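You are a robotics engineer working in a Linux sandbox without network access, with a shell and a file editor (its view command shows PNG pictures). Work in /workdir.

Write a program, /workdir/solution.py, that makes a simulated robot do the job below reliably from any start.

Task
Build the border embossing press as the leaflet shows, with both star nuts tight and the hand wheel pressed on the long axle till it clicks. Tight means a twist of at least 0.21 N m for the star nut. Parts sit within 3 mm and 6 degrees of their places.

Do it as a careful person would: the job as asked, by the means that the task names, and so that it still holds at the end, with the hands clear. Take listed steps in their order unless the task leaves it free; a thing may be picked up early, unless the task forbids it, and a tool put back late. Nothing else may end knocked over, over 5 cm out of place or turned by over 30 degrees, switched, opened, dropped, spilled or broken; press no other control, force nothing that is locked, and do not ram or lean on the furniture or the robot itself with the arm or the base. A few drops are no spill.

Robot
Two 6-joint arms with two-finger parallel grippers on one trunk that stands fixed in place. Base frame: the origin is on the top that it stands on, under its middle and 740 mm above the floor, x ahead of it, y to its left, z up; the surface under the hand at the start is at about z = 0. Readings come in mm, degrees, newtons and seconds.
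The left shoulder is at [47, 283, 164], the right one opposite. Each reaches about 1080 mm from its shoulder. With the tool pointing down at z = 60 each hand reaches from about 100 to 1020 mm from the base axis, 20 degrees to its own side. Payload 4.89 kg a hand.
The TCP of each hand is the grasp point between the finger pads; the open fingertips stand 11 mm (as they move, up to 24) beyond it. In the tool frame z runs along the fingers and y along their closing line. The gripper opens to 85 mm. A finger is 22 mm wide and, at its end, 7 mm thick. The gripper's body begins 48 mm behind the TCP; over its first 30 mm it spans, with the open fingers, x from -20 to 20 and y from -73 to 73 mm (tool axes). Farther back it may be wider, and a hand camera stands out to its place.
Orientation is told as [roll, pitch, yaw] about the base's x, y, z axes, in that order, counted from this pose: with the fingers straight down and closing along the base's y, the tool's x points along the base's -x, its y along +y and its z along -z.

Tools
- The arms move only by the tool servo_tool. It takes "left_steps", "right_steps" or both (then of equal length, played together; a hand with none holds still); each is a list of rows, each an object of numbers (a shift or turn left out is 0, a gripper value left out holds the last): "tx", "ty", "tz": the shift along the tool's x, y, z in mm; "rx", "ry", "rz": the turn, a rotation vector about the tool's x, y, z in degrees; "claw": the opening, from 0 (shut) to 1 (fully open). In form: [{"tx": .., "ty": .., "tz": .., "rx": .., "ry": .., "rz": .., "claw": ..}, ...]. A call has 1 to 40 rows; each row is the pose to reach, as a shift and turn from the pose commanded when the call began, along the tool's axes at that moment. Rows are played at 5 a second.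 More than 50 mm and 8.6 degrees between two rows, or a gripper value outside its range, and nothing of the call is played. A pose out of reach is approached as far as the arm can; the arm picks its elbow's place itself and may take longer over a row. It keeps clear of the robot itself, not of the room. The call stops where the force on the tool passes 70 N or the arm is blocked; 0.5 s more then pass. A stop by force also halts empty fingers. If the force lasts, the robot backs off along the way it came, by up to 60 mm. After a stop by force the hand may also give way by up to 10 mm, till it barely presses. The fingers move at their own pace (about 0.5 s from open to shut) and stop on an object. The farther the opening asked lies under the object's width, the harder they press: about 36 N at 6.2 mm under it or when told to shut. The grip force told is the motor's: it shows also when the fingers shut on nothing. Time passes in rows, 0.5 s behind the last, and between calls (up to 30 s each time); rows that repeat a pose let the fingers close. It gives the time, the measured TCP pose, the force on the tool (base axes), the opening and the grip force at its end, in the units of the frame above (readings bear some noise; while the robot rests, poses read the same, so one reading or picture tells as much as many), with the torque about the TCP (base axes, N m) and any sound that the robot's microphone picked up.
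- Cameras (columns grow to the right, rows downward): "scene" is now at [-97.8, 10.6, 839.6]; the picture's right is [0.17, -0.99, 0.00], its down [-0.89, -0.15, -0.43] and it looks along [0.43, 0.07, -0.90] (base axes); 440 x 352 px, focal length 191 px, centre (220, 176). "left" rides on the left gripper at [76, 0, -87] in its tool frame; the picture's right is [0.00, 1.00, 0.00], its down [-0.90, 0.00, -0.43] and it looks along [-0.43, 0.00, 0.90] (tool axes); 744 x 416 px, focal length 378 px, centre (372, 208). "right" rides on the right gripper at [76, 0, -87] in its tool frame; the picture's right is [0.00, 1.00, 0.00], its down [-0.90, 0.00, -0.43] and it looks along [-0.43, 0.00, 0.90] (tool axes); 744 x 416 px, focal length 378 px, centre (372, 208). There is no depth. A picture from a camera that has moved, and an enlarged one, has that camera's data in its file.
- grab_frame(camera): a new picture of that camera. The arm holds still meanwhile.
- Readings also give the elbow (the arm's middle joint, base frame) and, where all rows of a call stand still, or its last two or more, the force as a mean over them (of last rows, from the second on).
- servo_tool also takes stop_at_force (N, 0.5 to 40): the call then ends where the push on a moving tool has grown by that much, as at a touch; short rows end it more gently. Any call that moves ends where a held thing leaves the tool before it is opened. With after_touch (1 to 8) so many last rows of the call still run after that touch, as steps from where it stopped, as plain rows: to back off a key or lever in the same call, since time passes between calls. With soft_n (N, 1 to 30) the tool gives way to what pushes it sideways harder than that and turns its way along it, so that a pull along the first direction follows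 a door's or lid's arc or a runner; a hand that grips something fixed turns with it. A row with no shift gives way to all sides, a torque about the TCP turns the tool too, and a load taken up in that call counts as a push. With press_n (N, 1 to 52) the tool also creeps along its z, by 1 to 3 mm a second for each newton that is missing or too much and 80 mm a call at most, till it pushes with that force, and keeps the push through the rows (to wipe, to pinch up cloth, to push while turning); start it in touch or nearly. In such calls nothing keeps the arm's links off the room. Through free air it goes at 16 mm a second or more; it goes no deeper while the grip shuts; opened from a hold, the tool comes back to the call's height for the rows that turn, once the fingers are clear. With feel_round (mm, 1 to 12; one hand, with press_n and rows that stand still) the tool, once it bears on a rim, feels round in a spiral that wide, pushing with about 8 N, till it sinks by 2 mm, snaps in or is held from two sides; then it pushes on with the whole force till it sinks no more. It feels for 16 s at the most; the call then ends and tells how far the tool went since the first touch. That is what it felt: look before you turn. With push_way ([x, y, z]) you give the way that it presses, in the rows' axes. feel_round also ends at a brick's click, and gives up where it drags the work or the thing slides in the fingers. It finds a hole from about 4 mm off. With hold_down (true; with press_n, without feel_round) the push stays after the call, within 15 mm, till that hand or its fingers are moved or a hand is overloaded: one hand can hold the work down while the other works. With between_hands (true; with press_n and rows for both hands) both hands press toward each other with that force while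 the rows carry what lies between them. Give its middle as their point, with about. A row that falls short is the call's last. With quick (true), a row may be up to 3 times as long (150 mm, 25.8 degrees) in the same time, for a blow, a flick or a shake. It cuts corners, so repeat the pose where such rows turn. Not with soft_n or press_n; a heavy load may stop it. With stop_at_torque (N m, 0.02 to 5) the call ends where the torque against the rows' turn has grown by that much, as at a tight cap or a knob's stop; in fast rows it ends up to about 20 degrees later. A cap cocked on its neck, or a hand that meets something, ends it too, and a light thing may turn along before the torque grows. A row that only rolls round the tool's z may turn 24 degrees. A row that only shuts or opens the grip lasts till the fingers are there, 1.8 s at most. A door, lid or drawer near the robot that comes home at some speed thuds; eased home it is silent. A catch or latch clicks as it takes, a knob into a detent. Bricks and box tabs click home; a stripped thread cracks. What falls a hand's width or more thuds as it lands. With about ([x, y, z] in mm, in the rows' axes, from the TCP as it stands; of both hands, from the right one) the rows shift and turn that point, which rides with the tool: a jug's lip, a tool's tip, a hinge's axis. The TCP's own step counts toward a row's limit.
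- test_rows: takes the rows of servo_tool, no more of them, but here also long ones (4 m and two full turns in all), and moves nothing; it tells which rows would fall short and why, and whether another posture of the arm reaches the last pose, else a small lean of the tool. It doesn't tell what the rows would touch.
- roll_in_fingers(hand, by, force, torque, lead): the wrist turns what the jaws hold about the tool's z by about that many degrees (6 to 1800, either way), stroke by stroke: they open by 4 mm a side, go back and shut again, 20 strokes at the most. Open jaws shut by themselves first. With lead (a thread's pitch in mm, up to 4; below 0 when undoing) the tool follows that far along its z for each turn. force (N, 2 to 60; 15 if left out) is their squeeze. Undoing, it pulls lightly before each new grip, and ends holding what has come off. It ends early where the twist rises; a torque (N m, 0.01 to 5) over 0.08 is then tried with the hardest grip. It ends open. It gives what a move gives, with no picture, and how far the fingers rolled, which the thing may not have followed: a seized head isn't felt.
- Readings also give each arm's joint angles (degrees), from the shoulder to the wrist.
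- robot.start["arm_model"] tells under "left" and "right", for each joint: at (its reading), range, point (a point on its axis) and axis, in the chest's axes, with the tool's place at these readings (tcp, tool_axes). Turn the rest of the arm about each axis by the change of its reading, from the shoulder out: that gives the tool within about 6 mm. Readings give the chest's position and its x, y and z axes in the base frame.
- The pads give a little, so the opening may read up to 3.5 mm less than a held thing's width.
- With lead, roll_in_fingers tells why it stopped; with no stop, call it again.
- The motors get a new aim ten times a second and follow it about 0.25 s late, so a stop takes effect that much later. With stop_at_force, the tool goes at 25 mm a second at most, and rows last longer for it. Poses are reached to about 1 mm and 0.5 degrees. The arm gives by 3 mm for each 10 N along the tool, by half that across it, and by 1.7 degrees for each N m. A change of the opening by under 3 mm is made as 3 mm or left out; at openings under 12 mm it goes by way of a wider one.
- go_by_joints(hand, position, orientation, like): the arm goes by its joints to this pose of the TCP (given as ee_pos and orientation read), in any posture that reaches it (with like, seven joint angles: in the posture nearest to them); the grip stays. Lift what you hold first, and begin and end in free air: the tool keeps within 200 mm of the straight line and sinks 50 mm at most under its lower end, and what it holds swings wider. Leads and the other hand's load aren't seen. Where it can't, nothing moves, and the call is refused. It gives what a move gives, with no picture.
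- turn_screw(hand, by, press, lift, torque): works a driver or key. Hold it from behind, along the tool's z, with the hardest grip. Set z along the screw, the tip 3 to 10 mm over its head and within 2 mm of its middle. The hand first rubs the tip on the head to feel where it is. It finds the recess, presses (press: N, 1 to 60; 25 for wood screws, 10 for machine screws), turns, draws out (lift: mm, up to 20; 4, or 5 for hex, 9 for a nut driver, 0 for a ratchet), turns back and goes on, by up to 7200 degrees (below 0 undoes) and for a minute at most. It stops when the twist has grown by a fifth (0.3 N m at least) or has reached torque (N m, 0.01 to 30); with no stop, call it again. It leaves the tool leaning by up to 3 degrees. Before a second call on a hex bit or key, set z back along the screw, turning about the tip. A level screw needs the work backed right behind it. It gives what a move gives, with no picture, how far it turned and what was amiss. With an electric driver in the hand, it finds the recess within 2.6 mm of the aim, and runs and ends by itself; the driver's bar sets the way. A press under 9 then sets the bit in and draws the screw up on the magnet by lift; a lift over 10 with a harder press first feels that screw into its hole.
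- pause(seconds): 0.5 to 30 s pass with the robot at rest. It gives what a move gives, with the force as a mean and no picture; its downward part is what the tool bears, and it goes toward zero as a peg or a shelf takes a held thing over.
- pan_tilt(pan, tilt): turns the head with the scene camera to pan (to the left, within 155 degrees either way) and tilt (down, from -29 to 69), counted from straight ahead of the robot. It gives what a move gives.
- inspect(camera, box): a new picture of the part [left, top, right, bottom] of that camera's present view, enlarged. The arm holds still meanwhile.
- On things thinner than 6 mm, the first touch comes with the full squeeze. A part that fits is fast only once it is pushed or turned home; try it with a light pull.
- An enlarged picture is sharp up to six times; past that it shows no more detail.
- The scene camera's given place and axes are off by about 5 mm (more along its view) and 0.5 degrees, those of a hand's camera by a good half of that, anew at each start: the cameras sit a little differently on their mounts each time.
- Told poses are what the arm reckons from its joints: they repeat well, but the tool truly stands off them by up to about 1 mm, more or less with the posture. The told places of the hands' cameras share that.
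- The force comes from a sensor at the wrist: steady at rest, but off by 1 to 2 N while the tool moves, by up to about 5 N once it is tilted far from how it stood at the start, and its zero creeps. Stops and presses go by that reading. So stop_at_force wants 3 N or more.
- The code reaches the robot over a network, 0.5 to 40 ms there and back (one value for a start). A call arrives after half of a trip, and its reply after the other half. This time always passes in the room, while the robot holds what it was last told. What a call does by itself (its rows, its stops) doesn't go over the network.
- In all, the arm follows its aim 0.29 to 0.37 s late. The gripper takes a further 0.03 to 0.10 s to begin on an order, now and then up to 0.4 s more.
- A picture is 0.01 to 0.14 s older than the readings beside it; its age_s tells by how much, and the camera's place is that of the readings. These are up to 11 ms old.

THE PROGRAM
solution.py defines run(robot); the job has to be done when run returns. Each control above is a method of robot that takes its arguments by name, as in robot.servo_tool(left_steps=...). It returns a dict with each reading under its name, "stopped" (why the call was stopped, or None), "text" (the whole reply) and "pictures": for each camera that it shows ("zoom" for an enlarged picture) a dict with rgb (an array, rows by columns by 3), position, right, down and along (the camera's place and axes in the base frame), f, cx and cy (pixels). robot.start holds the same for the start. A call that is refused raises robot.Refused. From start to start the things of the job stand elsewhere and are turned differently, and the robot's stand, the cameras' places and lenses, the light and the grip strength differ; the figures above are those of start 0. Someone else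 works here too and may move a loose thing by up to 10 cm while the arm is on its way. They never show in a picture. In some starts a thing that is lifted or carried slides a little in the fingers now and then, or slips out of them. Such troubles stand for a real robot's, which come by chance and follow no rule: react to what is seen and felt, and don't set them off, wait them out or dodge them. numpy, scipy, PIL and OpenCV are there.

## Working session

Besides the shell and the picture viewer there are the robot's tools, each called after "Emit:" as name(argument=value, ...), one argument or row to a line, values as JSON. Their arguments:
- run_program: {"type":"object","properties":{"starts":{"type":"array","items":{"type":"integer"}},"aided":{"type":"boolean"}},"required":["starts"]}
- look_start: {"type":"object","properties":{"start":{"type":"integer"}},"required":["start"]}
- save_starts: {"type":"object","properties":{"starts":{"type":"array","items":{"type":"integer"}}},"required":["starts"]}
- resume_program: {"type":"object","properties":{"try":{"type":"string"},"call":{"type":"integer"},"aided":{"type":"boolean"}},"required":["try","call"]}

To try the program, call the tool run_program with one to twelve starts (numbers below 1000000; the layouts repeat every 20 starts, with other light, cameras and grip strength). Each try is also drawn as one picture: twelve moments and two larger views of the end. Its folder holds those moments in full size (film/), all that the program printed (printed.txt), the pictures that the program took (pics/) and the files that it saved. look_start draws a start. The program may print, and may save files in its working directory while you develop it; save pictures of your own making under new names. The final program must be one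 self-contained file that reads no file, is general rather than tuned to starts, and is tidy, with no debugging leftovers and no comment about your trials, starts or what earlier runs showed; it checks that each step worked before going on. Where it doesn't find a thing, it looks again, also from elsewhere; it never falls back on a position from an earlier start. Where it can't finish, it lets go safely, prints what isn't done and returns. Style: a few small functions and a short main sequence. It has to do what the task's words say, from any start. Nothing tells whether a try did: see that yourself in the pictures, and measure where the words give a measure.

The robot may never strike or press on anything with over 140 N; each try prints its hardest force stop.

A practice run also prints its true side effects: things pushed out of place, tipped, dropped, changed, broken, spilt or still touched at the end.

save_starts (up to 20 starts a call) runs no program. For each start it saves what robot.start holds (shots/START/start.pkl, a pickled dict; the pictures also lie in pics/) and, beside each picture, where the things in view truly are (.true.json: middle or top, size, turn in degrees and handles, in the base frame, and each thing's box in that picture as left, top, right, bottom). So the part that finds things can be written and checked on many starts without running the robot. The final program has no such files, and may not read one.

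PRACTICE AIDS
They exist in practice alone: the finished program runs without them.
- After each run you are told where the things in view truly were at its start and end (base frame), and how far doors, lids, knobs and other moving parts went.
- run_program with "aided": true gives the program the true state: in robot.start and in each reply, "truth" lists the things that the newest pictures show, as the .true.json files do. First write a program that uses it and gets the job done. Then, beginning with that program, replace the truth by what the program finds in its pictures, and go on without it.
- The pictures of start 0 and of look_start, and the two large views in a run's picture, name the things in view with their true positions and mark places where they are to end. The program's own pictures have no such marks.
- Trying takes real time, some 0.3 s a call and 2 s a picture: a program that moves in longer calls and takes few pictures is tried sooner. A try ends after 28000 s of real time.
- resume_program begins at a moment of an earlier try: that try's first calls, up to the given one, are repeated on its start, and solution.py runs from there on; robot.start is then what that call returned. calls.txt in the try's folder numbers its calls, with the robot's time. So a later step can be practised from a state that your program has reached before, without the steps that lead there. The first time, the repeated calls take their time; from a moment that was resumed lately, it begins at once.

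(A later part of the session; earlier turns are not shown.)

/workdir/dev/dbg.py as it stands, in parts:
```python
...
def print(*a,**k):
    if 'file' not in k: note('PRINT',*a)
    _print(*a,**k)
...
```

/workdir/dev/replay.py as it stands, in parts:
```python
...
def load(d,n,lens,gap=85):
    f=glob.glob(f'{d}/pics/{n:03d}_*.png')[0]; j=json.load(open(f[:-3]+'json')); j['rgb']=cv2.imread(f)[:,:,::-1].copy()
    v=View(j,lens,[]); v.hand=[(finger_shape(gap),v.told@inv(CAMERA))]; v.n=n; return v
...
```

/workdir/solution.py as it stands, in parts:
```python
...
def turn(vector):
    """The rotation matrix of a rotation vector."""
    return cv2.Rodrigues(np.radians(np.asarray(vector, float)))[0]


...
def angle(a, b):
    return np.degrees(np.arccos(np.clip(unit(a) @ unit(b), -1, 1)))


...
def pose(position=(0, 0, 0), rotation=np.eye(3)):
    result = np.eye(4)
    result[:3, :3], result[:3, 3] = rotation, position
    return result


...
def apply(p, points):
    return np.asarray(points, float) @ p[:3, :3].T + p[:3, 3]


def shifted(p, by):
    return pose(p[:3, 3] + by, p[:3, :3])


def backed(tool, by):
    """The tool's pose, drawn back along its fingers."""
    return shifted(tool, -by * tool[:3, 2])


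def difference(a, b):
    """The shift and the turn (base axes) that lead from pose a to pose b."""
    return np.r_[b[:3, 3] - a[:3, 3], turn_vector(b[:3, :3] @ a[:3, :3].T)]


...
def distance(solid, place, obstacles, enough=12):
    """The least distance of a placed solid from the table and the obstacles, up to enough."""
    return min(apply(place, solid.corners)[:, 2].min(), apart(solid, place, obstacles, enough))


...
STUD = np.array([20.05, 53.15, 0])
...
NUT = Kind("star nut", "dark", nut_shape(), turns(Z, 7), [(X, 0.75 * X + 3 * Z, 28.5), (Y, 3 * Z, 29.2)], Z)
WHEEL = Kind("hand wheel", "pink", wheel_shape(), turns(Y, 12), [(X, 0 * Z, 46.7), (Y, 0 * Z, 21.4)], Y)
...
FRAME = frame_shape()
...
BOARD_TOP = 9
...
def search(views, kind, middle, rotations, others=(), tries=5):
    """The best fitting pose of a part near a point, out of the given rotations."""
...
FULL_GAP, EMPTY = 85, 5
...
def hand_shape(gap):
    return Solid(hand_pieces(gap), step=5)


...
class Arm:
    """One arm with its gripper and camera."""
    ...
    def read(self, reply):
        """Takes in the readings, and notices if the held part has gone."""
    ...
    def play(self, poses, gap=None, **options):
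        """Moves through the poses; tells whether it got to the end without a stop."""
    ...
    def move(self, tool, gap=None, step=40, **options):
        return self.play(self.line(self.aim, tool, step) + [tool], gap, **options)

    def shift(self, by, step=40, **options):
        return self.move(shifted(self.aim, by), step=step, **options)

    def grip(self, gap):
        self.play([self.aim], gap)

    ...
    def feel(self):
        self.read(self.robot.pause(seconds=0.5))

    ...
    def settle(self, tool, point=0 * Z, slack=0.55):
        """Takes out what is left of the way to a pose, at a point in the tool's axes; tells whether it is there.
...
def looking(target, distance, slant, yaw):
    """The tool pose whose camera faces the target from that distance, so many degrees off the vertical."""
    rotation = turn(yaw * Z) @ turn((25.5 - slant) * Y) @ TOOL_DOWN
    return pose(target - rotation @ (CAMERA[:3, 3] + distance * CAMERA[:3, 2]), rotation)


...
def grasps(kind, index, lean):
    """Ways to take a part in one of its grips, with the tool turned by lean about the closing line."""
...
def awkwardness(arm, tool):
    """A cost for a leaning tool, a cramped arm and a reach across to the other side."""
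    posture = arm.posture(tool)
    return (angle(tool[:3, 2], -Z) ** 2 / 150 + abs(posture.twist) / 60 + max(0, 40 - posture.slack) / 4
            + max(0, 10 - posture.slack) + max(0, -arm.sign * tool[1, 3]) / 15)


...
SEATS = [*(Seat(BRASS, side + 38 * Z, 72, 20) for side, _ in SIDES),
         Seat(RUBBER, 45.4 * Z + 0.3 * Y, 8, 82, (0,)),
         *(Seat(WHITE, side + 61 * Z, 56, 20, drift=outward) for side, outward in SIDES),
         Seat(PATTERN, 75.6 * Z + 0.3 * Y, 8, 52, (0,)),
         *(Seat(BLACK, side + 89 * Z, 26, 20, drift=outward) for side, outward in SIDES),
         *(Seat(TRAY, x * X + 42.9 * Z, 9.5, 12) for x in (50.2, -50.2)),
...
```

```bash
cd /workdir; sed -n 1600,2126p solution.py
```

```text
        raise Trouble("the board with the frame and the leaflet wasn't found")

    def frame_views(self, arm):
        """Views of the frame with the hand held as differently as it comfortably can be."""
        def cost(tool):
            novelty = min([np.linalg.norm(difference(tool @ CAMERA, view.told)[3:]) for view in views] + [70])
            return 2 * awkwardness(arm, tool) - novelty

        middle, views = self.bench.frame[:3, 3] + 50 * Z, []
        self.park(self.other(arm))
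        for slant in (38, 3, 38, 3, 38, 20):
            tools = [looking(middle, 330, slant, yaw) for yaw in range(-165, 181, 15)]
            if self.go_to_any(arm, sorted(tools, key=cost)):
                views.append(arm.view(middle, 110))
        if len(views) < 2:
            raise Trouble(f"the {arm.side} hand can't look at the frame")
        return views

    def calibrate(self):
        """Finds how each hand's camera sits on its mount, and the frame's exact pose."""
        frames = []
        for arm in self.arms:
            views, frame = self.frame_views(arm), self.bench.frame
            for _ in range(2):
                arm.lens.mount, frame = calibrate(views, frame)
            frames.append(frame)
        self.bench.frame = nudged(frames[0], difference(*frames) / 2)

    def survey(self):
        """Finds the board, the frame, the leaflet and all the parts."""
        views = self.find_bench()
        self.calibrate()
        self.bench.lay_out(views)
        views += self.overview(self.board_points(), 400)
        self.collect(views, self.bench.frame[:3, 3], 120)
        self.bench.find_clutter(views)
        self.find_missing()
        self.bench.note_chocks()

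    def board_points(self, spread=1.0):
        """Points that zigzag along the board."""
        return apply(self.bench.board, [(spread * 75 * (-1) ** i - 20, spread * y, 0)
                                        for i, y in enumerate(np.linspace(-330, 330, 6))])

    def collect(self, views, near, margin):
        """Adds the missing parts that wide views show; doubtful ones, from a point outward, after a closer look."""
        bench = self.bench
        bench.forget_gone(views)
        sightings = bench.sightings(views, margin)
        while sum(bench.adopt(one.match, 0.66) for one in sightings if not bench.doubt(one.middle)):
            if not bench.missing():
                return
            sightings = bench.sightings(views, margin)
        sightings.sort(key=lambda sighting: np.linalg.norm(sighting.middle - near) - 300 * sighting.match.quality)
        for middle, kinds, _ in sightings[:8]:
            self.look_into(middle, kinds)
        for kind in bench.missing():
            for middle in itertools.islice(bench.heaps(views, kind), 3):
                self.look_into(middle, [kind])

    def look_into(self, middle, kinds):
        """Looks closely at a place where one of these kinds may lie, if it is still missing."""
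        if kinds := [kind for kind in kinds if kind in self.bench.missing()]:
            views = self.close_views(middle, max(kind.solid.radius for kind in kinds) + 35)
            match = self.bench.identify(views, kinds, middle)
            if not self.bench.adopt(match, 0.58):
                self.vain_looks += [view.told for view in views]

    def search_table(self, near, points, height, yaw, margin):
        self.collect(self.overview(points, height, yaw), near, margin)

    def press_views(self):
        return self.close_views(self.bench.frame[:3, 3] + 50 * Z, 130, count=4, away=330)

    def search_press(self):
        """Looks for missing parts on, in and beside the press."""
        bench, views = self.bench, self.press_views()
        for kind in bench.missing():
            for middle in itertools.islice(bench.heaps(views, kind), 6):
                if kind in bench.missing():
                    bench.adopt(bench.identify(bench.clear_views(views, middle, 12), [kind], middle), 0.58)

    def find_missing(self, near=None):
        """Looks for parts that aren't accounted for: around a point, then ever more widely."""
        focus = self.bench.frame[:3, 3] if near is None else near
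        searches = [functools.partial(self.search_table, focus, self.board_points(), 440, 25, 200), self.search_press,
                    functools.partial(self.search_table, focus, self.board_points(1.6), 470, -25, 500)]
        if near is not None:
            around = functools.partial(self.search_table, near, near * (1, 1, 0) + circle(70, sides=3), 400, 0, 300)
            on_press = self.bench.near_press(near, 130)
            searches = [searches.pop(1), around, *searches] if on_press else [around, *searches]
        for one in searches:
            if self.bench.missing():
                one()

    def examine(self, thing):
        """Looks closely at a loose part, updates its pose and its neighbours', and returns the views."""
        bench = self.bench
        views = self.close_views(thing.pose[:3, 3], thing.kind.solid.radius + 35, thing)
        for one in bench.neighbours(thing, 30) + [thing]:
            shown = [view for view in views if view.shows(one.pose[:3, 3], 30)]
            match = bench.identify(shown, [one.kind], one.pose[:3, 3], one) if len(shown) == len(views) else NO_MATCH
            if match.quality > 0.55:
                one.pose = match.pose
        if match.quality <= 0.55 + bench.doubt(thing.pose[:3, 3]):
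            self.vain_looks += [view.told for view in views]
            bench.things.remove(thing)
            bench.doubts.append(thing.pose[:3, 3])
            self.find_missing(thing.pose[:3, 3])
            raise Trouble(f"the {thing.kind.name} was not where it had been")
        return views


# ---------------------------------------------------------------- building

class Seat(NamedTuple):
    """A part's place in the press and how it gets there, in the frame's axes."""
    kind: Kind
    middle: np.ndarray
    depth: float                             # over how many mm it is guided
    run_up: float                            # from how far before that it is brought in
    leans: tuple = (0, -15, 15, -30, 30)     # how the tool may lean
    way: np.ndarray = -Z                     # the way it goes in
    short: float = 0                         # how far before its place it has to be screwed or pressed
    drift: np.ndarray = 0 * Z                # the side of its guides that it should keep to


PITCH, THREAD = 1.25, 7.8      # of the studs, and how far a nut is screwed down
SNUG, TIGHT = 0.35, 0.45       # N m on the nuts
SIDES = [(side * (STUD[1] + 0.3) * Y, side * Y) for side in (1, -1)]
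# The leaflet's steps, in its order.
SEATS = [*(Seat(BRASS, side + 38 * Z, 72, 20) for side, _ in SIDES),
         Seat(RUBBER, 45.4 * Z + 0.3 * Y, 8, 82, (0,)),
         *(Seat(WHITE, side + 61 * Z, 56, 20, drift=outward) for side, outward in SIDES),
         Seat(PATTERN, 75.6 * Z + 0.3 * Y, 8, 52, (0,)),
         *(Seat(BLACK, side + 89 * Z, 26, 20, drift=outward) for side, outward in SIDES),
         *(Seat(TRAY, x * X + 42.9 * Z, 9.5, 12) for x in (50.2, -50.2)),
         Seat(PLATE, 106.5 * Z, 20, 12, (0,)),
         *(Seat(NUT, stud + 118.5 * Z, 12, 12, (0,), short=THREAD) for stud in (STUD, -STUD)),
         Seat(WHEEL, 45.4 * Z - 77 * Y, 16, 12, (30, 45, 60), way=Y, short=1.3)]


class Builder(Workshop):
    """Takes the parts and builds them in."""

    def __init__(self, robot):
        super().__init__(robot)
        self.faults = Trouble, robot.Refused, ValueError  # the last comes from a fit that had nothing to go on
        self.upset = False                                # whether the last step was broken off

    def seat_pose(self, seat):
        return self.bench.frame @ pose(seat.middle)

    def take(self, plans, thing, views):
        """Grips a part by the first plan that is in reach, and returns that plan."""
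        for plan in itertools.islice(plans, 30):
            self.park(self.other(plan.arm))
            thing.tried.append(plan.tool)
            if self.try_going(plan.arm, backed(plan.tool, APPROACH), plan.opening + 10, [plan.tool]):
                self.close_on(plan, thing, self.aim_at(plan, thing, views))
                return plan
            thing.tried.pop()
        return None

    def aim_at(self, plan, thing, views):
        """The tool pose for the grasp, by a last look from just over the part if it is in sight from there."""
        kind, others, planned = thing.kind, self.bench.solids(thing), plan.tool @ inv(plan.grasp.hold)
        view = plan.arm.view(planned[:3, 3], kind.solid.radius + 12)
        if view.sees(apply(planned, kind.solid.inside), others).mean() < 0.15:
            return plan.tool
        place = refine([view] + views, kind.solid, planned, others, (3, 2, 1.3, 0.8, 0.8))
        match = best_of(settled([view], kind, start, others, 2 * np.eye(6))
                        for start in (place, recentred(view, kind.solid, place, 6)))
        if match.quality < 0.5:
            self.bench.doubts.append(thing.pose[:3, 3])
            raise Trouble(f"the {kind.name} has moved")
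        thing.pose = kind.spun_like(match.pose, planned) if kind in ROLLERS else match.pose
        return thing.pose @ plan.grasp.hold

    def close_on(self, plan, thing, tool):
        """Goes in and shuts the fingers; they have to stop at the part's width."""
        arm = plan.arm
        arm.play([backed(tool, APPROACH)] * 2, plan.opening)
        arm.move(tool, step=5, stop_at_force=10)
        arrived = np.linalg.norm(difference(tool, arm.pose)[:3]) < 3.5
        if arrived:
            arm.grip(plan.grasp.width - 2)
            arm.grip(0)
        if not arrived or abs(arm.gap + 1.5 - plan.grasp.width) > 4:
            self.bench.doubts.append(thing.pose[:3, 3])
            arm.grip(plan.opening)
            arm.move(backed(tool, APPROACH), step=10)
            raise Trouble(f"the fingers missed the {thing.kind.name}")
        arm.held, arm.hold, arm.width, arm.slipped = thing, inv(thing.pose) @ arm.pose, arm.gap, False

    def lift(self, arm):
        """Lifts the held part; lets go of it again if it is caught."""
        name, start = arm.held.kind.name, arm.aim
        if not arm.shift(lift_way(arm, start), 5, stop_at_force=25):
            arm.move(start, step=5, stop_at_force=40)
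            self.release(arm)
            raise Trouble(f"the {name} doesn't come free")

    def release(self, arm):
        """Lets go and draws the hand back: off the part, and then on as far as there is room."""
        thing = arm.held
        thing.pose, arm.held = arm.part_pose(), None
        arm.grip(arm.gap + 9)
        way, obstacles = [backed(arm.aim, by) for by in (5, 20, 30, APPROACH, RETREAT)], self.obstacles(arm)
        arm.play(way[:3] + list(itertools.takewhile(lambda tool: room(arm, tool, arm.gap, obstacles) > 0, way[3:])))

    def resting_places(self, arm):
        """Poses in which the held part could be laid on a free part of the board; last, where it came from."""
        kind, obstacles = arm.held.kind, self.obstacles(arm)
        ups = [alike[:3, :3] @ up for up in resting_ups(kind) for alike in kind.alike]
        for up in sorted(ups, key=lambda up: angle(up, Z) + 2 * angle(up, -arm.hold[:3, 2]))[:4]:
            if (goal := resting_place(arm, self.bench, kind, Grasp(arm.hold, arm.gap, 0), up, obstacles)) is not None:
                yield goal
        yield arm.held.pose

    def put_down(self, arm, wanted=()):
        """Takes the held part over the first resting place in reach, lowers it till it touches, and lets go."""
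        for goal in itertools.chain(wanted, self.resting_places(arm)):
            if self.try_going(arm, shifted(goal, 30 * Z) @ arm.hold):
                break
        arm.shift(-(apply(arm.part_pose(), arm.held.kind.solid.corners)[:, 2].min() + 10) * Z, 4, stop_at_force=4)
        self.release(arm)

    def relay(self, thing, views):
        """Lays a part down afresh, in the open and more upright; tells whether it could be taken."""
        plan = self.take(staging_plans(self.arms, self.bench, thing), thing, views)
        if plan:
            self.lift(plan.arm)
            self.put_down(plan.arm, [plan.goal])
        return bool(plan)

    def push_out(self, thing):
        """Pushes a part that can't be gripped out into the open; tells whether there was a way to."""
        for arm, tool, by in itertools.islice(pushing_plans(self.arms, self.bench, thing), 10):
            self.park(self.other(arm))
            if self.try_going(arm, shifted(tool, APPROACH * Z), 0, [tool, shifted(tool, by)]):
                if arm.move(tool, step=5, stop_at_force=6):
                    arm.shift(by, 5, stop_at_force=8)
                    thing.pose = shifted(thing.pose, difference(tool, arm.pose)[:3] - 4 * unit(by))
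                arm.play([shifted(arm.aim, height * Z - 4 * unit(by)) for height in (0, 15, APPROACH)])
                return True
        return False

    def choose(self, seat):
        """The loose part for a seat: the nearest of those that have given the least trouble."""
        if seat.kind in self.bench.missing():
            self.find_missing()
        if not self.bench.loose(seat.kind):
            raise Trouble(f"no {seat.kind.name} is to be seen")
        return min(self.bench.loose(seat.kind), key=lambda thing: 150 * len(thing.tried)
                   + np.linalg.norm(difference(thing.pose, self.seat_pose(seat))[:3]))

    def fetch(self, seat):
        """Grips a part so that it can go into the seat, and returns the plan; None if it sits there already."""
        for _ in range(6):
            thing = self.choose(seat)
            views = self.examine(thing)
            if (thing.fast or not seat.short) and self.check(thing, seat):
                return None
            neighbours = self.bench.neighbours(thing, 30)
            on_top = [other for other in neighbours if lies_on(other, thing)]
            if any(self.relay(other, self.examine(other)) for other in on_top):
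                continue
            if plan := self.take(fitting_plans(self.arms, self.bench, thing, seat), thing, views):
                return plan
            if not (self.relay(thing, views) or any(self.relay(other, self.examine(other)) for other in neighbours)
                    or self.push_out(thing)):
                thing.tried.append(thing.pose)
                break
        raise Trouble(f"the {seat.kind.name} can't be taken as it lies")

    def watch(self, arm, place):
        """Brings the free hand's camera to where it sees the held part across the other camera's line of sight."""
        helper, tool, middle, options = self.other(arm), place @ arm.hold, place[:3, 3], []
        points = apply(place, 1.02 * arm.held.kind.solid.edges[0][::9])
        blinds = self.bench.solids(arm.held) + [(hand_shape(round(arm.gap)), tool)]
        for slant, yaw in itertools.product((60, 45), range(-150, 151, 15)):
            look = looking(middle, 320, slant, yaw)
            options.append((awkwardness(helper, look) + (60 - slant) / 2 + 8 * helper.sign * np.sin(np.radians(yaw))
                            + 20 * max(0, unit(eye_of(look) - middle) @ unit(eye_of(tool) - middle) - 0.3)
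                            + 30 * hidden(points, eye_of(look), blinds).mean(), look))
        self.go_to_any(helper, [look for _, look in sorted(options, key=lambda option: option[0])[:20]])

    def sight(self, arm, thing, guess):
        """Where a part near the press is, seen by both hands' cameras with the frame as their common reference."""
        kind, others = thing.kind, self.bench.solids(thing)
        views = [one.view(guess[:3, 3], max(60, kind.solid.radius)) for one in (arm, self.other(arm))]
        views[1].hand.append((hand_shape(round(arm.gap)), arm.pose))
        self.bench.align(views, others[1:] + [(kind.solid, guess)])
        return track(views, kind, guess, arm.pose[:3, :3], others)

    def measure(self, arm):
        """Finds out how the part sits in the fingers."""
        arm.feel()
        match = self.sight(arm, arm.held, arm.part_pose())
        if match.quality < 0.4:
            raise Trouble(f"the {match.kind.name} isn't seen between the fingers as it should be")
        arm.hold = inv(match.pose) @ arm.pose

    def line_up(self, arm, goal, way):
        """Moves the held part to a pose, checking by sight."""
        kind = arm.held.kind
        for _ in range(4):
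            goal = kind.spun_like(goal, arm.part_pose())
            nose = (kind.solid.corners @ goal[:3, :3].T @ way).max() * (way @ goal[:3, :3])
            error = difference(arm.part_pose(), goal)
            moved = abs(error).max() < 4 or arm.move(goal @ arm.hold, step=10, stop_at_force=8)
            if not (moved and arm.settle(goal @ arm.hold, apply(inv(arm.hold), nose))):
                return False
            if abs(error).max() < 1.5:
                break
            self.measure(arm)
        return True

    def slide_in(self, arm, goal, way, drift):
        """Slides the held part to its goal, feeling for the way where it hangs; tells whether it is there."""
        def left():
            return difference(arm.part_pose(), goal)[:3] @ way

        def sinks(aside=0):
            arm.shift((left() + 3) * way + aside, 5, stop_at_force=6)
            return left() < 1.3

        if sinks(drift):
            return True
        self.measure(arm)
        push = {"press_n": 8, "push_way": (way @ arm.aim[:3, :3]).tolist()}
        if left() >= 1.3:
            arm.play([arm.aim] * 2, feel_round=2.5, **push)
        if sinks():
            return True
        for aside in sorted(circle(1.8, axis=way, sides=4), key=lambda aside: -aside @ drift):
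            middle = shifted(arm.aim, difference(arm.part_pose(), goal)[:3] - left() * way)
            arm.play([shifted(middle, -aside)] * 2, **push)
            arm.play([shifted(middle, by - 3 * way) for by in (-aside, aside)])
            if sinks():
                return True
        return False

    def insert(self, arm, goal, seat):
        """Carries the held part to its seat and slides it in: a nut up to its thread, the wheel up to its catch."""
        way, drift = (self.bench.frame[:3, :3] @ vector for vector in (seat.way, seat.drift))
        entry = shifted(goal, -(seat.depth + 5) * way)
        outside = shifted(entry, -seat.run_up * way)
        self.go(arm, outside @ arm.hold)
        self.watch(arm, entry)
        for _ in range(2):
            self.measure(arm)
            final = seat.kind.spun_like(goal, arm.part_pose()) @ arm.hold
            if room_to_release(arm, final, arm.gap + 0.5, self.bench.obstacles(arm.held)) < -1.2:
                raise Trouble(f"the {seat.kind.name} has shifted in the fingers")
            if self.line_up(arm, entry, way) and self.slide_in(arm, shifted(goal, -seat.short * way), way, drift):
                return
            arm.shift(difference(arm.part_pose(), outside)[:3] @ way * way, 5, stop_at_force=30)
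        raise Trouble(f"the {seat.kind.name} doesn't go into its place")

    def screw_down(self, arm, goal):
        """Runs the nut down its stud till the twist is reached, setting the hand upright now and then."""
        upright = pose(goal[:3, 3], swing(arm.pose[:3, 2], -Z) @ arm.pose[:3, :3])
        upright = shifted(upright, arm.hold[2, 3] * Z + (1, 1, 0) * (arm.part_pose() - goal)[:3, 3])
        turns_left, snug = min(THREAD, (arm.part_pose() - goal)[2, 3] + 0.8) / PITCH, False
        while not snug and turns_left > -4:
            turns_left -= max(0.5, arm.roll(720, force=15, torque=SNUG, lead=PITCH) / 360)
            snug = "torque" in (arm.stopped or "")
            arm.move(shifted(upright, max(0, PITCH * turns_left) * Z), stop_at_force=15)
        if snug and turns_left > 2:
            arm.roll(-360 * (THREAD / PITCH - turns_left + 1), force=30, lead=-PITCH)
            self.lift(arm)
            raise Trouble("the star nut has jammed on its stud")
        for _ in range(3 if snug else 0):
            arm.roll(40, force=15, torque=TIGHT, lead=PITCH)
            arm.move(upright, stop_at_force=15)
        self.release(arm)
        if not snug:
            raise Trouble("the star nut doesn't take hold on its stud")

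    def press_on(self, arm, way):
        """Pushes the wheel on, harder and harder, till it clicks, or else tries it with a light pull; then lets go."""
        def clicked():
            return "snap" in arm.sounds or "click" in arm.sounds

        rest = arm.force
        for _ in range(12):
            if not clicked() and (rest - arm.force) @ way < 45:
                arm.shift(2 * way)
        for _ in range(12):
            if (rest - arm.force) @ way > 4:
                arm.shift(-1.2 * way)
        if not clicked() and arm.shift(-35 * way, 3, stop_at_force=10):
            raise Trouble("the hand wheel doesn't click")
        self.release(arm)

    def check(self, thing, seat):
        """Counts a part as built in if it is seen in its seat; tells whether it is."""
        places = [thing.kind.spun_like(self.seat_pose(seat) @ alike, thing.pose) for alike in thing.kind.alike]
        error = min((difference(place, thing.pose) for place in places), key=np.linalg.norm)
        seated = np.linalg.norm(error[:3]) < 2.2 and np.linalg.norm(error[3:]) < 4.5
        if seated:
            thing.seat, thing.tried = seat, []
        return seated

    def review(self):
        """Looks the press over from the top down; a part that is plainly out of its seat counts as loose again."""
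        bench, views = self.bench, self.press_views()
        bench.follow_frame(views)
        bench.align(views, bench.solids()[1:])
        for thing in sorted(bench.built_in(), key=lambda thing: -thing.pose[2, 3]):
            if any(lies_on(other, thing) for other in bench.built_in() if (other.pose - thing.pose)[2, 3] > 3):
                continue
            solid, others = thing.kind.solid, bench.solids(thing)
            share, length = agreement(views, solid, refine(views, solid, thing.pose, others, (1.3, 0.8, 0.8)), others)
            if length > 3 * solid.radius * len(views) and share < 0.45:
                thing.seat = None

    def open_seats(self):
        """The seats still to be filled, in their order."""
        filled = [thing.seat for thing in self.bench.things] if self.bench else []
        return [seat for seat in SEATS if not any(seat is one for one in filled)]

    def is_started(self, thing, seat):
        """Whether a nut is on its stud already, or the wheel on its axle."""
        place, way = inv(self.seat_pose(seat)) @ thing.pose, seat.way
        return (seat.short and np.linalg.norm(np.cross(place[:3, 3], way)) < 3
                and -2 < -place[:3, 3] @ way < seat.short + 2 and angle(place[:3, :3] @ way, way) < 10)

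    def install(self, seat):
        """Fills one seat, and makes sure by sight that the part sits in it."""
        plan = self.fetch(seat)
        if plan is None:
            return
        arm, thing = plan.arm, plan.arm.held
        arm.sounds = ""
        if self.is_started(thing, seat):
            self.watch(arm, thing.pose)
        else:
            self.lift(arm)
            self.insert(arm, plan.goal, seat)
        if seat.kind is NUT:
            self.screw_down(arm, plan.goal)
        elif seat.kind is WHEEL:
            self.press_on(arm, self.bench.frame[:3, :3] @ seat.way)
        else:
            self.release(arm)
        thing.fast = bool(seat.short)
        thing.pose = self.sight(arm, thing, seat.kind.spun_like(plan.goal, thing.pose)).pose
        if not self.check(thing, seat):
            self.examine(thing)
            if not self.check(thing, seat):
                thing.fast = False
                raise Trouble(f"the {seat.kind.name} doesn't sit right")

    def has_lost(self, arm):
        """Whether the fingers are empty, or may have shut on something else after their part slipped."""
        return arm.gap < EMPTY or (arm.slipped and
                                   distance(hand_shape(round(arm.gap)), arm.pose, self.bench.obstacles(arm.held)) < 6)

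    def free_hands(self):
        """Puts away what the hands hold; returns where a part has fallen out of them, if one has."""
        for arm in self.arms:
            if arm.held and self.has_lost(arm):
                self.bench.things.remove(arm.held)
                near, arm.held = arm.part_pose()[:3, 3], None
                arm.grip(arm.gap + 9)
                way = arm.line(arm.aim, shifted(arm.aim, max(0, 200 - arm.pose[2, 3]) * Z), 5)
                arm.play(list(itertools.takewhile(lambda tool: arm.posture(tool).slack > 0, way)), stop_at_force=15)
                return near
            if arm.held:
                self.park(self.other(arm))
                self.put_down(arm)
        return None

    def recover(self):
        """Sets things in order after a step that went wrong."""
        at_press = any(self.bench.near_press(arm.pose[:3, 3], 200) for arm in self.arms)
        fallen = self.free_hands()
        if fallen is not None:
            self.find_missing(fallen)
        if at_press:
            self.review()

    def next_step(self):
        """Builds the next part in, and looks the press over after the last one."""
        if self.upset:
            self.recover()
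        self.upset = True
        for seat in self.open_seats()[:1]:
            self.install(seat)
        if not self.open_seats():
            self.review()
        self.upset = False

    def attempt(self, action, tries):
        """Carries out an action, if need be several times; tells whether it succeeded."""
        for _ in range(tries):
            try:
                action()
                return True
            except self.faults as fault:
                print(f"Hitch: {fault}.")
        return False

    def build(self):
        """Fills seat after seat, till all are filled or one can't be."""
        for _ in range(2 * len(SEATS)):
            if not self.open_seats() or not self.attempt(self.next_step, 12):
                break

    def withdraw(self):
        """Lays down whatever is still held, and takes the hands out of the way."""
        self.attempt(self.free_hands, 3)
        for arm in self.arms:
            if not arm.held:
                self.attempt(functools.partial(self.park, arm), 2)


def run(robot):
    builder = Builder(robot)
    if builder.attempt(builder.survey, 2):
        builder.build()
    builder.withdraw()
    to_do = ", ".join(seat.kind.name for seat in builder.open_seats())
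    print(f"Not done: {to_do}." if to_do else "The press is built.")
```

```bash
cd /workdir; ls -la dev/x_nut.py dev/x_nut2.py; cat dev/x_nut.py; echo ------; cat dev/x_nut2.py; echo; cat dev/dbg.py; for s in 23{0..9}; do echo -n "$s: "; grep -c roll_in_fingers runs/056_start$s/calls.txt; done; tail -3 runs/056_start236/calls.txt
```

```text
-rw-r--r-- 1 agent agent 1103 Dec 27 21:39 dev/x_nut.py
-rw-r--r-- 1 agent agent 1394 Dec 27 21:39 dev/x_nut2.py
def run(robot):
    robot=Counted(robot); b=Builder(robot); resume(b,list(SEATS))
    def tq(arm,n=1):
        out=[]
        for i in range(n):
            r=robot.pause(seconds=0.5); arm.read(r); out.append(r[arm.side+'_ft_torque'][2])
        return np.array(out)
    t=[t for t in b.bench.things if t.kind is NUT][0]
    t.built_in=False
    views=b.examine(t)
    seat=[s for s in SEATS if s.kind is NUT][0]
    plan=next(fitting_plans(b.arms,b.bench,t,seat)); arm=plan.arm
    b.park(b.other(arm)); b.try_going(arm,backed(plan.tool,50),plan.opening)
    tool=b.aim_at(plan,t,views); arm.move(tool,step=5,stop_at_force=10); arm.settle(tool)
    free=tq(arm,4); _print('free',free,arm.force)
    arm.grip(26); arm.grip(0); _print('gripped',tq(arm,6),arm.force,arm.gap)
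    p0=arm.pose.copy(); base=arm.aim.copy()
    for a in range(3,61,3):
        arm.play([base@pose(rotation=turn(a*Z))]); q=tq(arm,6)-free.mean()
        _print(a,difference(p0,arm.pose)[5].round(1),q.round(2),q.mean().round(2),arm.force,arm.gap,arm.sounds)
        if abs(q.mean())>0.42: break
    arm.grip(45); arm.shift(80*Z)
------
def screw_down(self,arm,goal):
    upright = pose(goal[:3, 3], swing(arm.pose[:3, 2], -Z) @ arm.pose[:3, :3])
    upright = shifted(upright, arm.hold[2, 3] * Z + (1, 1, 0) * (arm.part_pose() - goal)[:3, 3])
    done=0; thing=arm.held
    for by in (720,720,540):
        done+=arm.roll(by,force=15,torque=TWIST,lead=PITCH)/360; arm.move(shifted(upright,max(0,THREAD-PITCH*done)*Z),stop_at_force=15)
    def yaw():
        views=[one.view(goal[:3,3],35) for one in (arm,self.other(arm))]; views[1].hand.append((hand_shape(round(arm.gap)),arm.pose))
        others=self.bench.solids(thing)
        p=search(views,NUT,goal[:3,3],[turn(a*Z) for a in range(0,51,4)],others)
        return round(np.degrees(np.arctan2(p[1,0],p[0,0]))%(360/7),1),round(p[2,3],1),round(agreement(views,NUT.solid,p,others)[0],2)
    _print(yaw())
    for T,by in [(0.05,45)]*5+[(T,90) for T in (0.1,0.15,0.2,0.25,0.3,0.35,0.35,0.35,0.45,0.45,0.6,0.6,0.8,1.0)]:
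        r=robot_[0].roll_in_fingers(hand=arm.side,by=by,force=15,torque=T,lead=PITCH); arm.aim=None; arm.read(r)
        arm.move(upright,stop_at_force=15)
        _print(T,r['fingers rolled'],r.get('strokes'),(r['stopped'] or '')[:60],r.get('heard'),*[float(v) for v in yaw()])
    self.release(arm)
Builder.screw_down=screw_down
robot_=[None]
def run(robot):
    robot_[0]=robot=Counted(robot); b=Builder(robot); resume(b,list(SEATS)); b.install(SEATS[12])



import pickle, time, os
_CALLS=[0]; _T0=time.time()
def note(*a):
    def f(x):
        if isinstance(x,np.ndarray): return np.round(x,1).tolist()
        if isinstance(x,(float,np.floating)): return round(float(x),2)
        if isinstance(x,(tuple,list)): return [f(y) for y in x]
        return x
    with open('log.txt','a') as o: print(f'[{_CALLS[0]}]',*[f(x) for x in a],file=o,flush=True)
_print=print
def print(*a,**k):
    if 'file' not in k: note('PRINT',*a)
    _print(*a,**k)
def keep(views,things,others=()):
    ims=[]
    for view in views:
        im=cv2.resize(view.rgb[:,:,::-1].copy(),(744,416)); k=744/view.size[0]
        for s,p in things:
            for u,v in view.project(visible_edges(view,s,p,[o for o in list(others)+things if o[0] is not s])[0]): cv2.circle(im,(int(((u+.5)*k-.5)*16),int(((v+.5)*k-.5)*16)),10,(0,255,0),-1,cv2.LINE_AA,4)
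        ims.append(im[::-1,::-1])
    if ims: cv2.imwrite(f'k{_CALLS[0]:03d}.jpg',np.hstack(ims),[1,80])
_B=[None]
def trace(e):
    import traceback
    return ''.join(traceback.format_exception(e)) if isinstance(e,ValueError) else ''
def state(w):
    b=w.bench
    return dict(calls=_CALLS[0],arms=[dict(mount=a.lens.mount,blue=a.lens.blue,hold=a.hold,foot=a.foot,held=a.held and b.things.index(a.held)) for a in w.arms],
        chocks=[p for _,p in b.chocks],board=b.board,bare=np.packbits(b.bare),frame=b.frame,leaflet=b.fixed[-1][1],borders=[p for _,p in b.borders],clutter=[(s.corners,p) for s,p in b.clutter],things=[(t.kind.name,t.pose,bool(t.seat)) for t in b.things])
def dump(views):
    pickle.dump(dict(state=state(_B[0]),views=[dict(told=v.told,mount=v.lens.mount,focal=v.focal,centre=v.centre,png=cv2.imencode('.png',v.rgb)[1],blue=v.lens.blue,tool=v.hand[0][1]) for v in views]),open(f'views_{_CALLS[0]}.pkl','wb'))
class Counted:
    def __init__(s,r): 
        s.r=r; s.start=dict(r.start); s.Refused=r.Refused
        if len(s.start.get('pictures',{}))<3: s.start['pictures']=pickle.load(open('/workdir/shots/0/start.pkl','rb'))['pictures']
    def __getattr__(s,n):
        def call(**k):
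            _CALLS[0]+=1; r=getattr(s.r,n)(**k)
            extra=[l for l in r['text'].split('\n') if not l.startswith(('clock','left_','right_','chest','head ','left joints','right joints','hardest press','stops so far')) and 'changed by as much' not in l and 'every row is in' not in l]
            if extra and n not in ('inspect','grab_frame'): note('  #',n,' / '.join(extra)[:130 if n=='test_rows' else 400])
            return r
        return call
def save(w,name):
    pickle.dump(state(w),open(f'state_{name}.pkl','wb')); note('SAVED',name,'real %.0f cpu %.0f'%(time.time()-_T0,time.process_time()))
def bench_of(st):
    b=Bench.__new__(Bench); K={k.name:k for k in NEEDED}
    b.bare=np.unpackbits(st['bare'])[:GRID[...,0].size].reshape(GRID.shape[:2])>0
    b.board,b.frame=st['board'],st['frame']; b.feet=[(ARM_FOOT,pose(a['foot'])) for a in st['arms']]; b.fixed=b.feet+[(leaflet_shape(424),st['leaflet'])]; b.things=[]; b.doubts=[]; b.clutter=[(Solid([c],step=8),p) for c,p in st.get('clutter',[])]; b.borders=[(BORDER,p) for p in st['borders']]
    for n,p,i in st['things']: b.things.append(Thing(K[n],p)); b.things[-1].seat=min((s for s in SEATS if s.kind is K[n]),key=lambda s:np.linalg.norm(apply(b.frame,s.middle)-p[:3,3])) if i else None
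    b.note_chocks()
    if 'chocks' in st: b.chocks=[(CHOCKS,p) for p in st['chocks']]
    return b
def restore(w,path):
    st=pickle.load(open(path,'rb')); st=st.get('state',st); _CALLS[0]=st['calls']; b=w.bench=bench_of(st)
    for t in b.things: t.fast=bool(t.seat and t.seat.short)
    for a,d in zip(w.arms,st['arms']): a.lens.mount,a.lens.blue,a.hold=d['mount'],d['blue'],d['hold']; a.held=None if d['held'] is None else b.things[d['held']]
RESUME=None
def resume(w):
    _B[0]=w
    if RESUME: restore(w,RESUME)
_choose=Builder.choose; _FUT=[0]
def choose(self,seat):
    if _FUT[0]>=2: raise Trouble('given up')
    try: r=_choose(self,seat)
    except Trouble: _FUT[0]+=1; raise
    _FUT[0]=0; return r
Builder.choose=choose
230: 14
231: 14
232: 14
233: 14
234: 14
235: 14
236: 14
237: 14
238: 14
239: 14
625 1417.4 s inspect
626 1417.8 s test_rows
627 1421.3 s servo_tool
```

View /workdir/runs/056_start238/film.png

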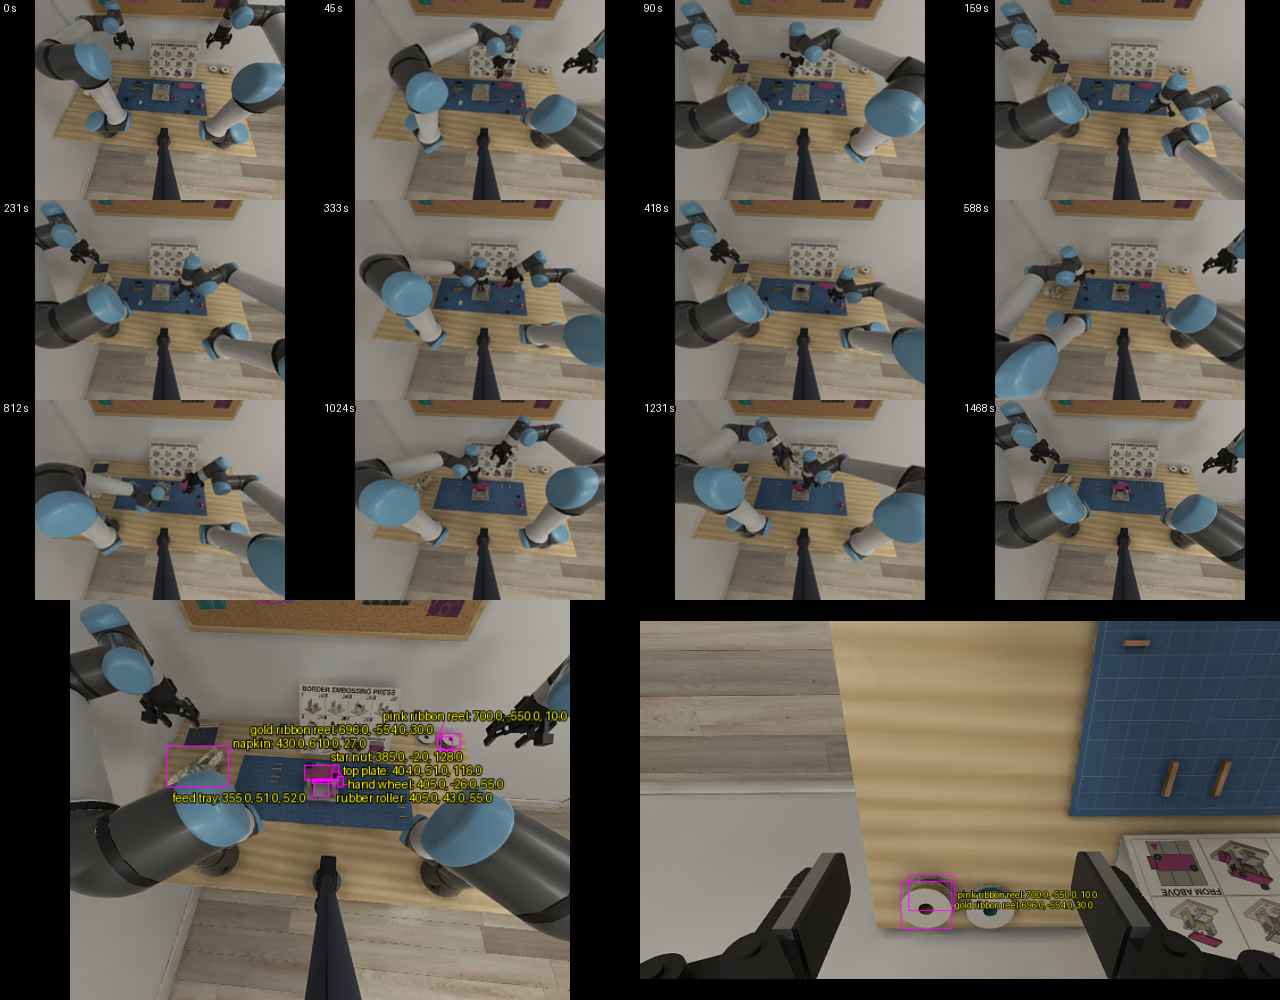

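```bash
cd /workdir; cat > dev/x_measure.py <<'EOF'


# ---- measuring aid (not part of the program): twists both nuts and pulls the wheel of a finished press
import pickle
class Wrapped:
    def __init__(s, r):
        s.r = r; s.start = dict(r.start); s.Refused = r.Refused
        if len(s.start.get('pictures', {})) < 3:
            s.start['pictures'] = pickle.load(open('/workdir/shots/0/start.pkl', 'rb'))['pictures']
    def __getattr__(s, n): return getattr(s.r, n)

def run(robot):
    robot = Wrapped(robot)
    arms = [Arm(robot, 'left'), Arm(robot, 'right')]
    frame = pose((*FRAME_XY, BOARD_TOP))
    def torque(arm, n=4):
        out = []
        for _ in range(n):
            r = robot.pause(seconds=0.5); arm.read(r); out.append(r[arm.side + '_ft_torque'][2])
        return np.mean(out)
    for arm, stud in zip(arms, (STUD, -STUD)):
        home = arm.aim.copy()
        middle = apply(frame, stud + 118.5 * Z)
        arm.move(looking(middle, 260, 8, 0), FULL_GAP)
        view = arm.view(middle, 35)
        seen = search([view], NUT, middle, [turn(a * Z) for a in range(0, 51, 4)])
        yaw = np.degrees(np.arctan2(seen[1, 0], seen[0, 0]))
        grasp = min((g for g in grasps(NUT, 0, 0) if abs(g.hold[1, 3]) < 1), key=lambda g: g.cost)
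        tool = min((pose(middle, turn(yaw * Z)) @ a @ grasp.hold for a in NUT.alike), key=lambda t: awkwardness(arm, t))
        arm.move(backed(tool, 60), 45); arm.move(tool, step=5, stop_at_force=10); arm.settle(tool)
        free = torque(arm)
        arm.grip(26); arm.grip(0)
        print(arm.side, 'nut seen at yaw', round(yaw, 1), 'gap', arm.gap, 'twist after gripping', round(torque(arm) - free, 3), 'force', arm.force)
        start, base = arm.pose.copy(), arm.aim.copy()
        for a in range(1, 25):
            arm.play([base @ pose(rotation=turn(a * Z))])
            twist = torque(arm) - free
            print('   aim', a, 'hand turned', difference(start, arm.pose)[5].round(1), 'twist', round(twist, 3))
            if abs(twist) > 0.26: break
        arm.grip(45); arm.shift(110 * Z); arm.move(shifted(home, 0 * Z), FULL_GAP)
    arm = arms[1]; home = arm.aim.copy()
    place = frame @ pose(SEATS[-1].middle)
    options = [(g.cost + awkwardness(arm, place @ a @ g.hold) + angle((place @ a @ g.hold)[:3, 2], -Z), place @ a @ g.hold)
               for a in WHEEL.alike for g in grasps(WHEEL, 0, 45)
               if abs((place @ a @ g.hold)[2, 1]) < 0.1 and (place @ a @ g.hold)[2, 2] < -0.4 and (place @ a @ g.hold)[1, 2] > 0.3
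               and distance(hand_shape(56), place @ a @ g.hold, [(FRAME, frame)]) > 1.5]
    if options:
        tool = min(options, key=lambda o: o[0])[1]
        arm.move(shifted(backed(tool, 70), 120 * Z), 62); arm.move(backed(tool, 70), 58)
        arm.move(tool, step=5, stop_at_force=10); arm.grip(44); arm.grip(0); arm.feel()
        rest, start = arm.force, arm.pose.copy()
        for _ in range(6):
            arm.shift(-1.0 * Y); arm.feel()
            print('   wheel: gap', arm.gap, 'hand moved', difference(start, arm.pose)[:3].round(1), 'force', (arm.force - rest).round(1))
            if (arm.force - rest)[1] > 6: break
        arm.grip(58); arm.move(backed(tool, 80)); arm.shift(120 * Z); arm.move(home, FULL_GAP)
    arms[0].move(looking(apply(frame, 60 * Z), 330, 35, -120), FULL_GAP); arms[0].view(apply(frame, 60 * Z), 120)
EOF
cat dev/final_v4.py dev/x_measure.py > solution.py; echo "FRAME_XY=(404.6,50.3)" >> solution.py; python3 -m py_compile solution.py && echo ok; tail -1 runs/056_start236/calls.txt
```

```text
ok
627 1421.3 s servo_tool
```

Emit:
resume_program(
  try="056_start236",
  call=627,
  aided=false,
)

```text
start 236: the program ran to its end; ended at 1662 s after 209 calls; force stops 0; side effects: none; picture: runs/057_start236/film.png
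truly, at the start (base frame, mm): brass block middle [501.0, 369.0, 17.0], turned 26.0 degrees; brass block middle [352.0, -192.0, 17.0], turned -2.0 degrees; white block middle [208.0, 207.0, 20.0], turned -121.0 degrees; white block middle [281.0, -124.0, 24.0], turned -23.0 degrees; black block middle [294.0, 339.0, 22.0], turned -172.0 degrees; black block middle [289.0, -201.0, 22.0], turned 37.0 degrees; rubber roller middle [490.0, 256.0, 24.0], turned 180.0 degrees; pattern roller middle [420.0, 265.0, 24.0], turned -180.0 degrees; top plate middle [490.0, -175.0, 21.0], turned -90.0 degrees; feed tray middle [525.0, -328.0, 34.0], turned -44.0 degrees; feed tray middle [545.0, 481.0, 21.0], turned -47.0 degrees; hand wheel middle [301.0, -294.0, 32.0], turned -141.0 degrees; star nut middle [390.0, -61.0, 17.0], turned 47.0 degrees; star nut middle [396.0, -320.0, 17.0], turned 79.0 degrees; press leaflet middle [675.0, 18.0, 133.0], turned -89.0 degrees; press frame middle [405.0, 50.0, 70.0], turned -90.0 degrees
truly, at the end (base frame, mm): brass block middle [405.0, 103.0, 47.0], turned 90.0 degrees; brass block middle [405.0, -3.0, 47.0], turned -90.0 degrees; white block middle [405.0, 103.0, 70.0], turned -90.0 degrees; white block middle [405.0, -3.0, 70.0], turned -90.0 degrees; black block middle [404.0, 103.0, 98.0], turned 90.0 degrees; rubber roller middle [406.0, 40.0, 55.0], turned -180.0 degrees; pattern roller middle [405.0, 50.0, 85.0], turned -180.0 degrees; top plate middle [405.0, 50.0, 116.0], turned -90.0 degrees; feed tray middle [455.0, 50.0, 52.0], turned -90.0 degrees; feed tray middle [355.0, 50.0, 52.0], turned -90.0 degrees; hand wheel middle [406.0, -29.0, 55.0], turned 0.0 degrees; star nut middle [425.0, 103.0, 128.0],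 turned 96.0 degrees; star nut middle [385.0, -3.0, 128.0], turned 81.0 degrees; press frame middle [405.0, 50.0, 70.0], turned -90.0 degrees; blue project board middle [385.0, 50.0, 9.0], turned -90.0 degrees; press leaflet middle [675.0, 18.0, 133.0], turned -89.0 degrees
left nut seen at yaw 32.0 gap 27.6 twist after gripping -0.02 force [-0.1 -0.4 -0.4]
   aim 1 hand turned -1.0 twist 0.1
   aim 2 hand turned -2.4 twist -0.048
   aim 3 hand turned -3.2 twist -0.08
   aim 4 hand turned -4.4 twist -0.025
   aim 5 hand turned -5.6 twist -0.065
   aim 6 hand turned -6.2 twist -0.085
   aim 7 hand turned -7.2 twist -0.055
   aim 8 hand turned -8.4 twist -0.103
   aim 9 hand turned -9.3 twist -0.058
   aim 10 hand turned -10.3 twist -0.15
   aim 11 hand turned -11.3 twist -0.002
   aim 12 hand turned -12.3 twist -0.112
   aim 13 hand turned -13.2 twist 0.067
   aim 14 hand turned -14.0 twist 0.04
   aim 15 hand turned -14.8 twist 0.14
   aim 16 hand turned -16.1 twist 0.15
   aim 17 hand turned -16.9 twist 0.215
   aim 18 hand turned -18.0 twist 0.305
right nut seen at yaw 16.5 gap 27.6 twist after gripping -0.05 force [-4.7 -1.   1.3]
   aim 1 hand turned -0.7 twist -0.08
   aim 2 hand turned -2.0 twist -0.1
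   aim 3 hand turned -3.0 twist -0.09
   aim 4 hand turned -4.0 twist -0.178
   aim 5 hand turned -5.0 twist -0.112
   aim 6 hand turned -5.9 twist -0.075
   aim 7 hand turned -6.7 twist -0.105
   aim 8 hand turned -7.7 twist 0.115
   aim 9 hand turned -8.6 twist 0.098
   aim 10 hand turned -9.8 twist 0.225
   aim 11 hand turned -10.7 twist 0.192
   aim 12 hand turned -11.9 twist 0.218
   aim 13 hand turned -12.7 twist 0.265
   wheel: gap 46.9 hand moved [ 0.3  0.  -0.1] force [-1.4  2.9 -0.1]
   wheel: gap 46.9 hand moved [ 0.2 -0.7 -0.1] force [-0.4  5.5  0.1]
   wheel: gap 46.9 hand moved [ 0.3 -2.4 -0.1] force [-0.3  6.6  0.1]
```

```bash
cd /workdir; cp dev/final_v4.py solution.py; cmp solution.py runs/056_start239/solution.py && echo "identical to the file that was run"; grep -nE "open\(|pickle|truth|import (os|sys|time)" solution.py
```

```text
identical to the file that was run
```

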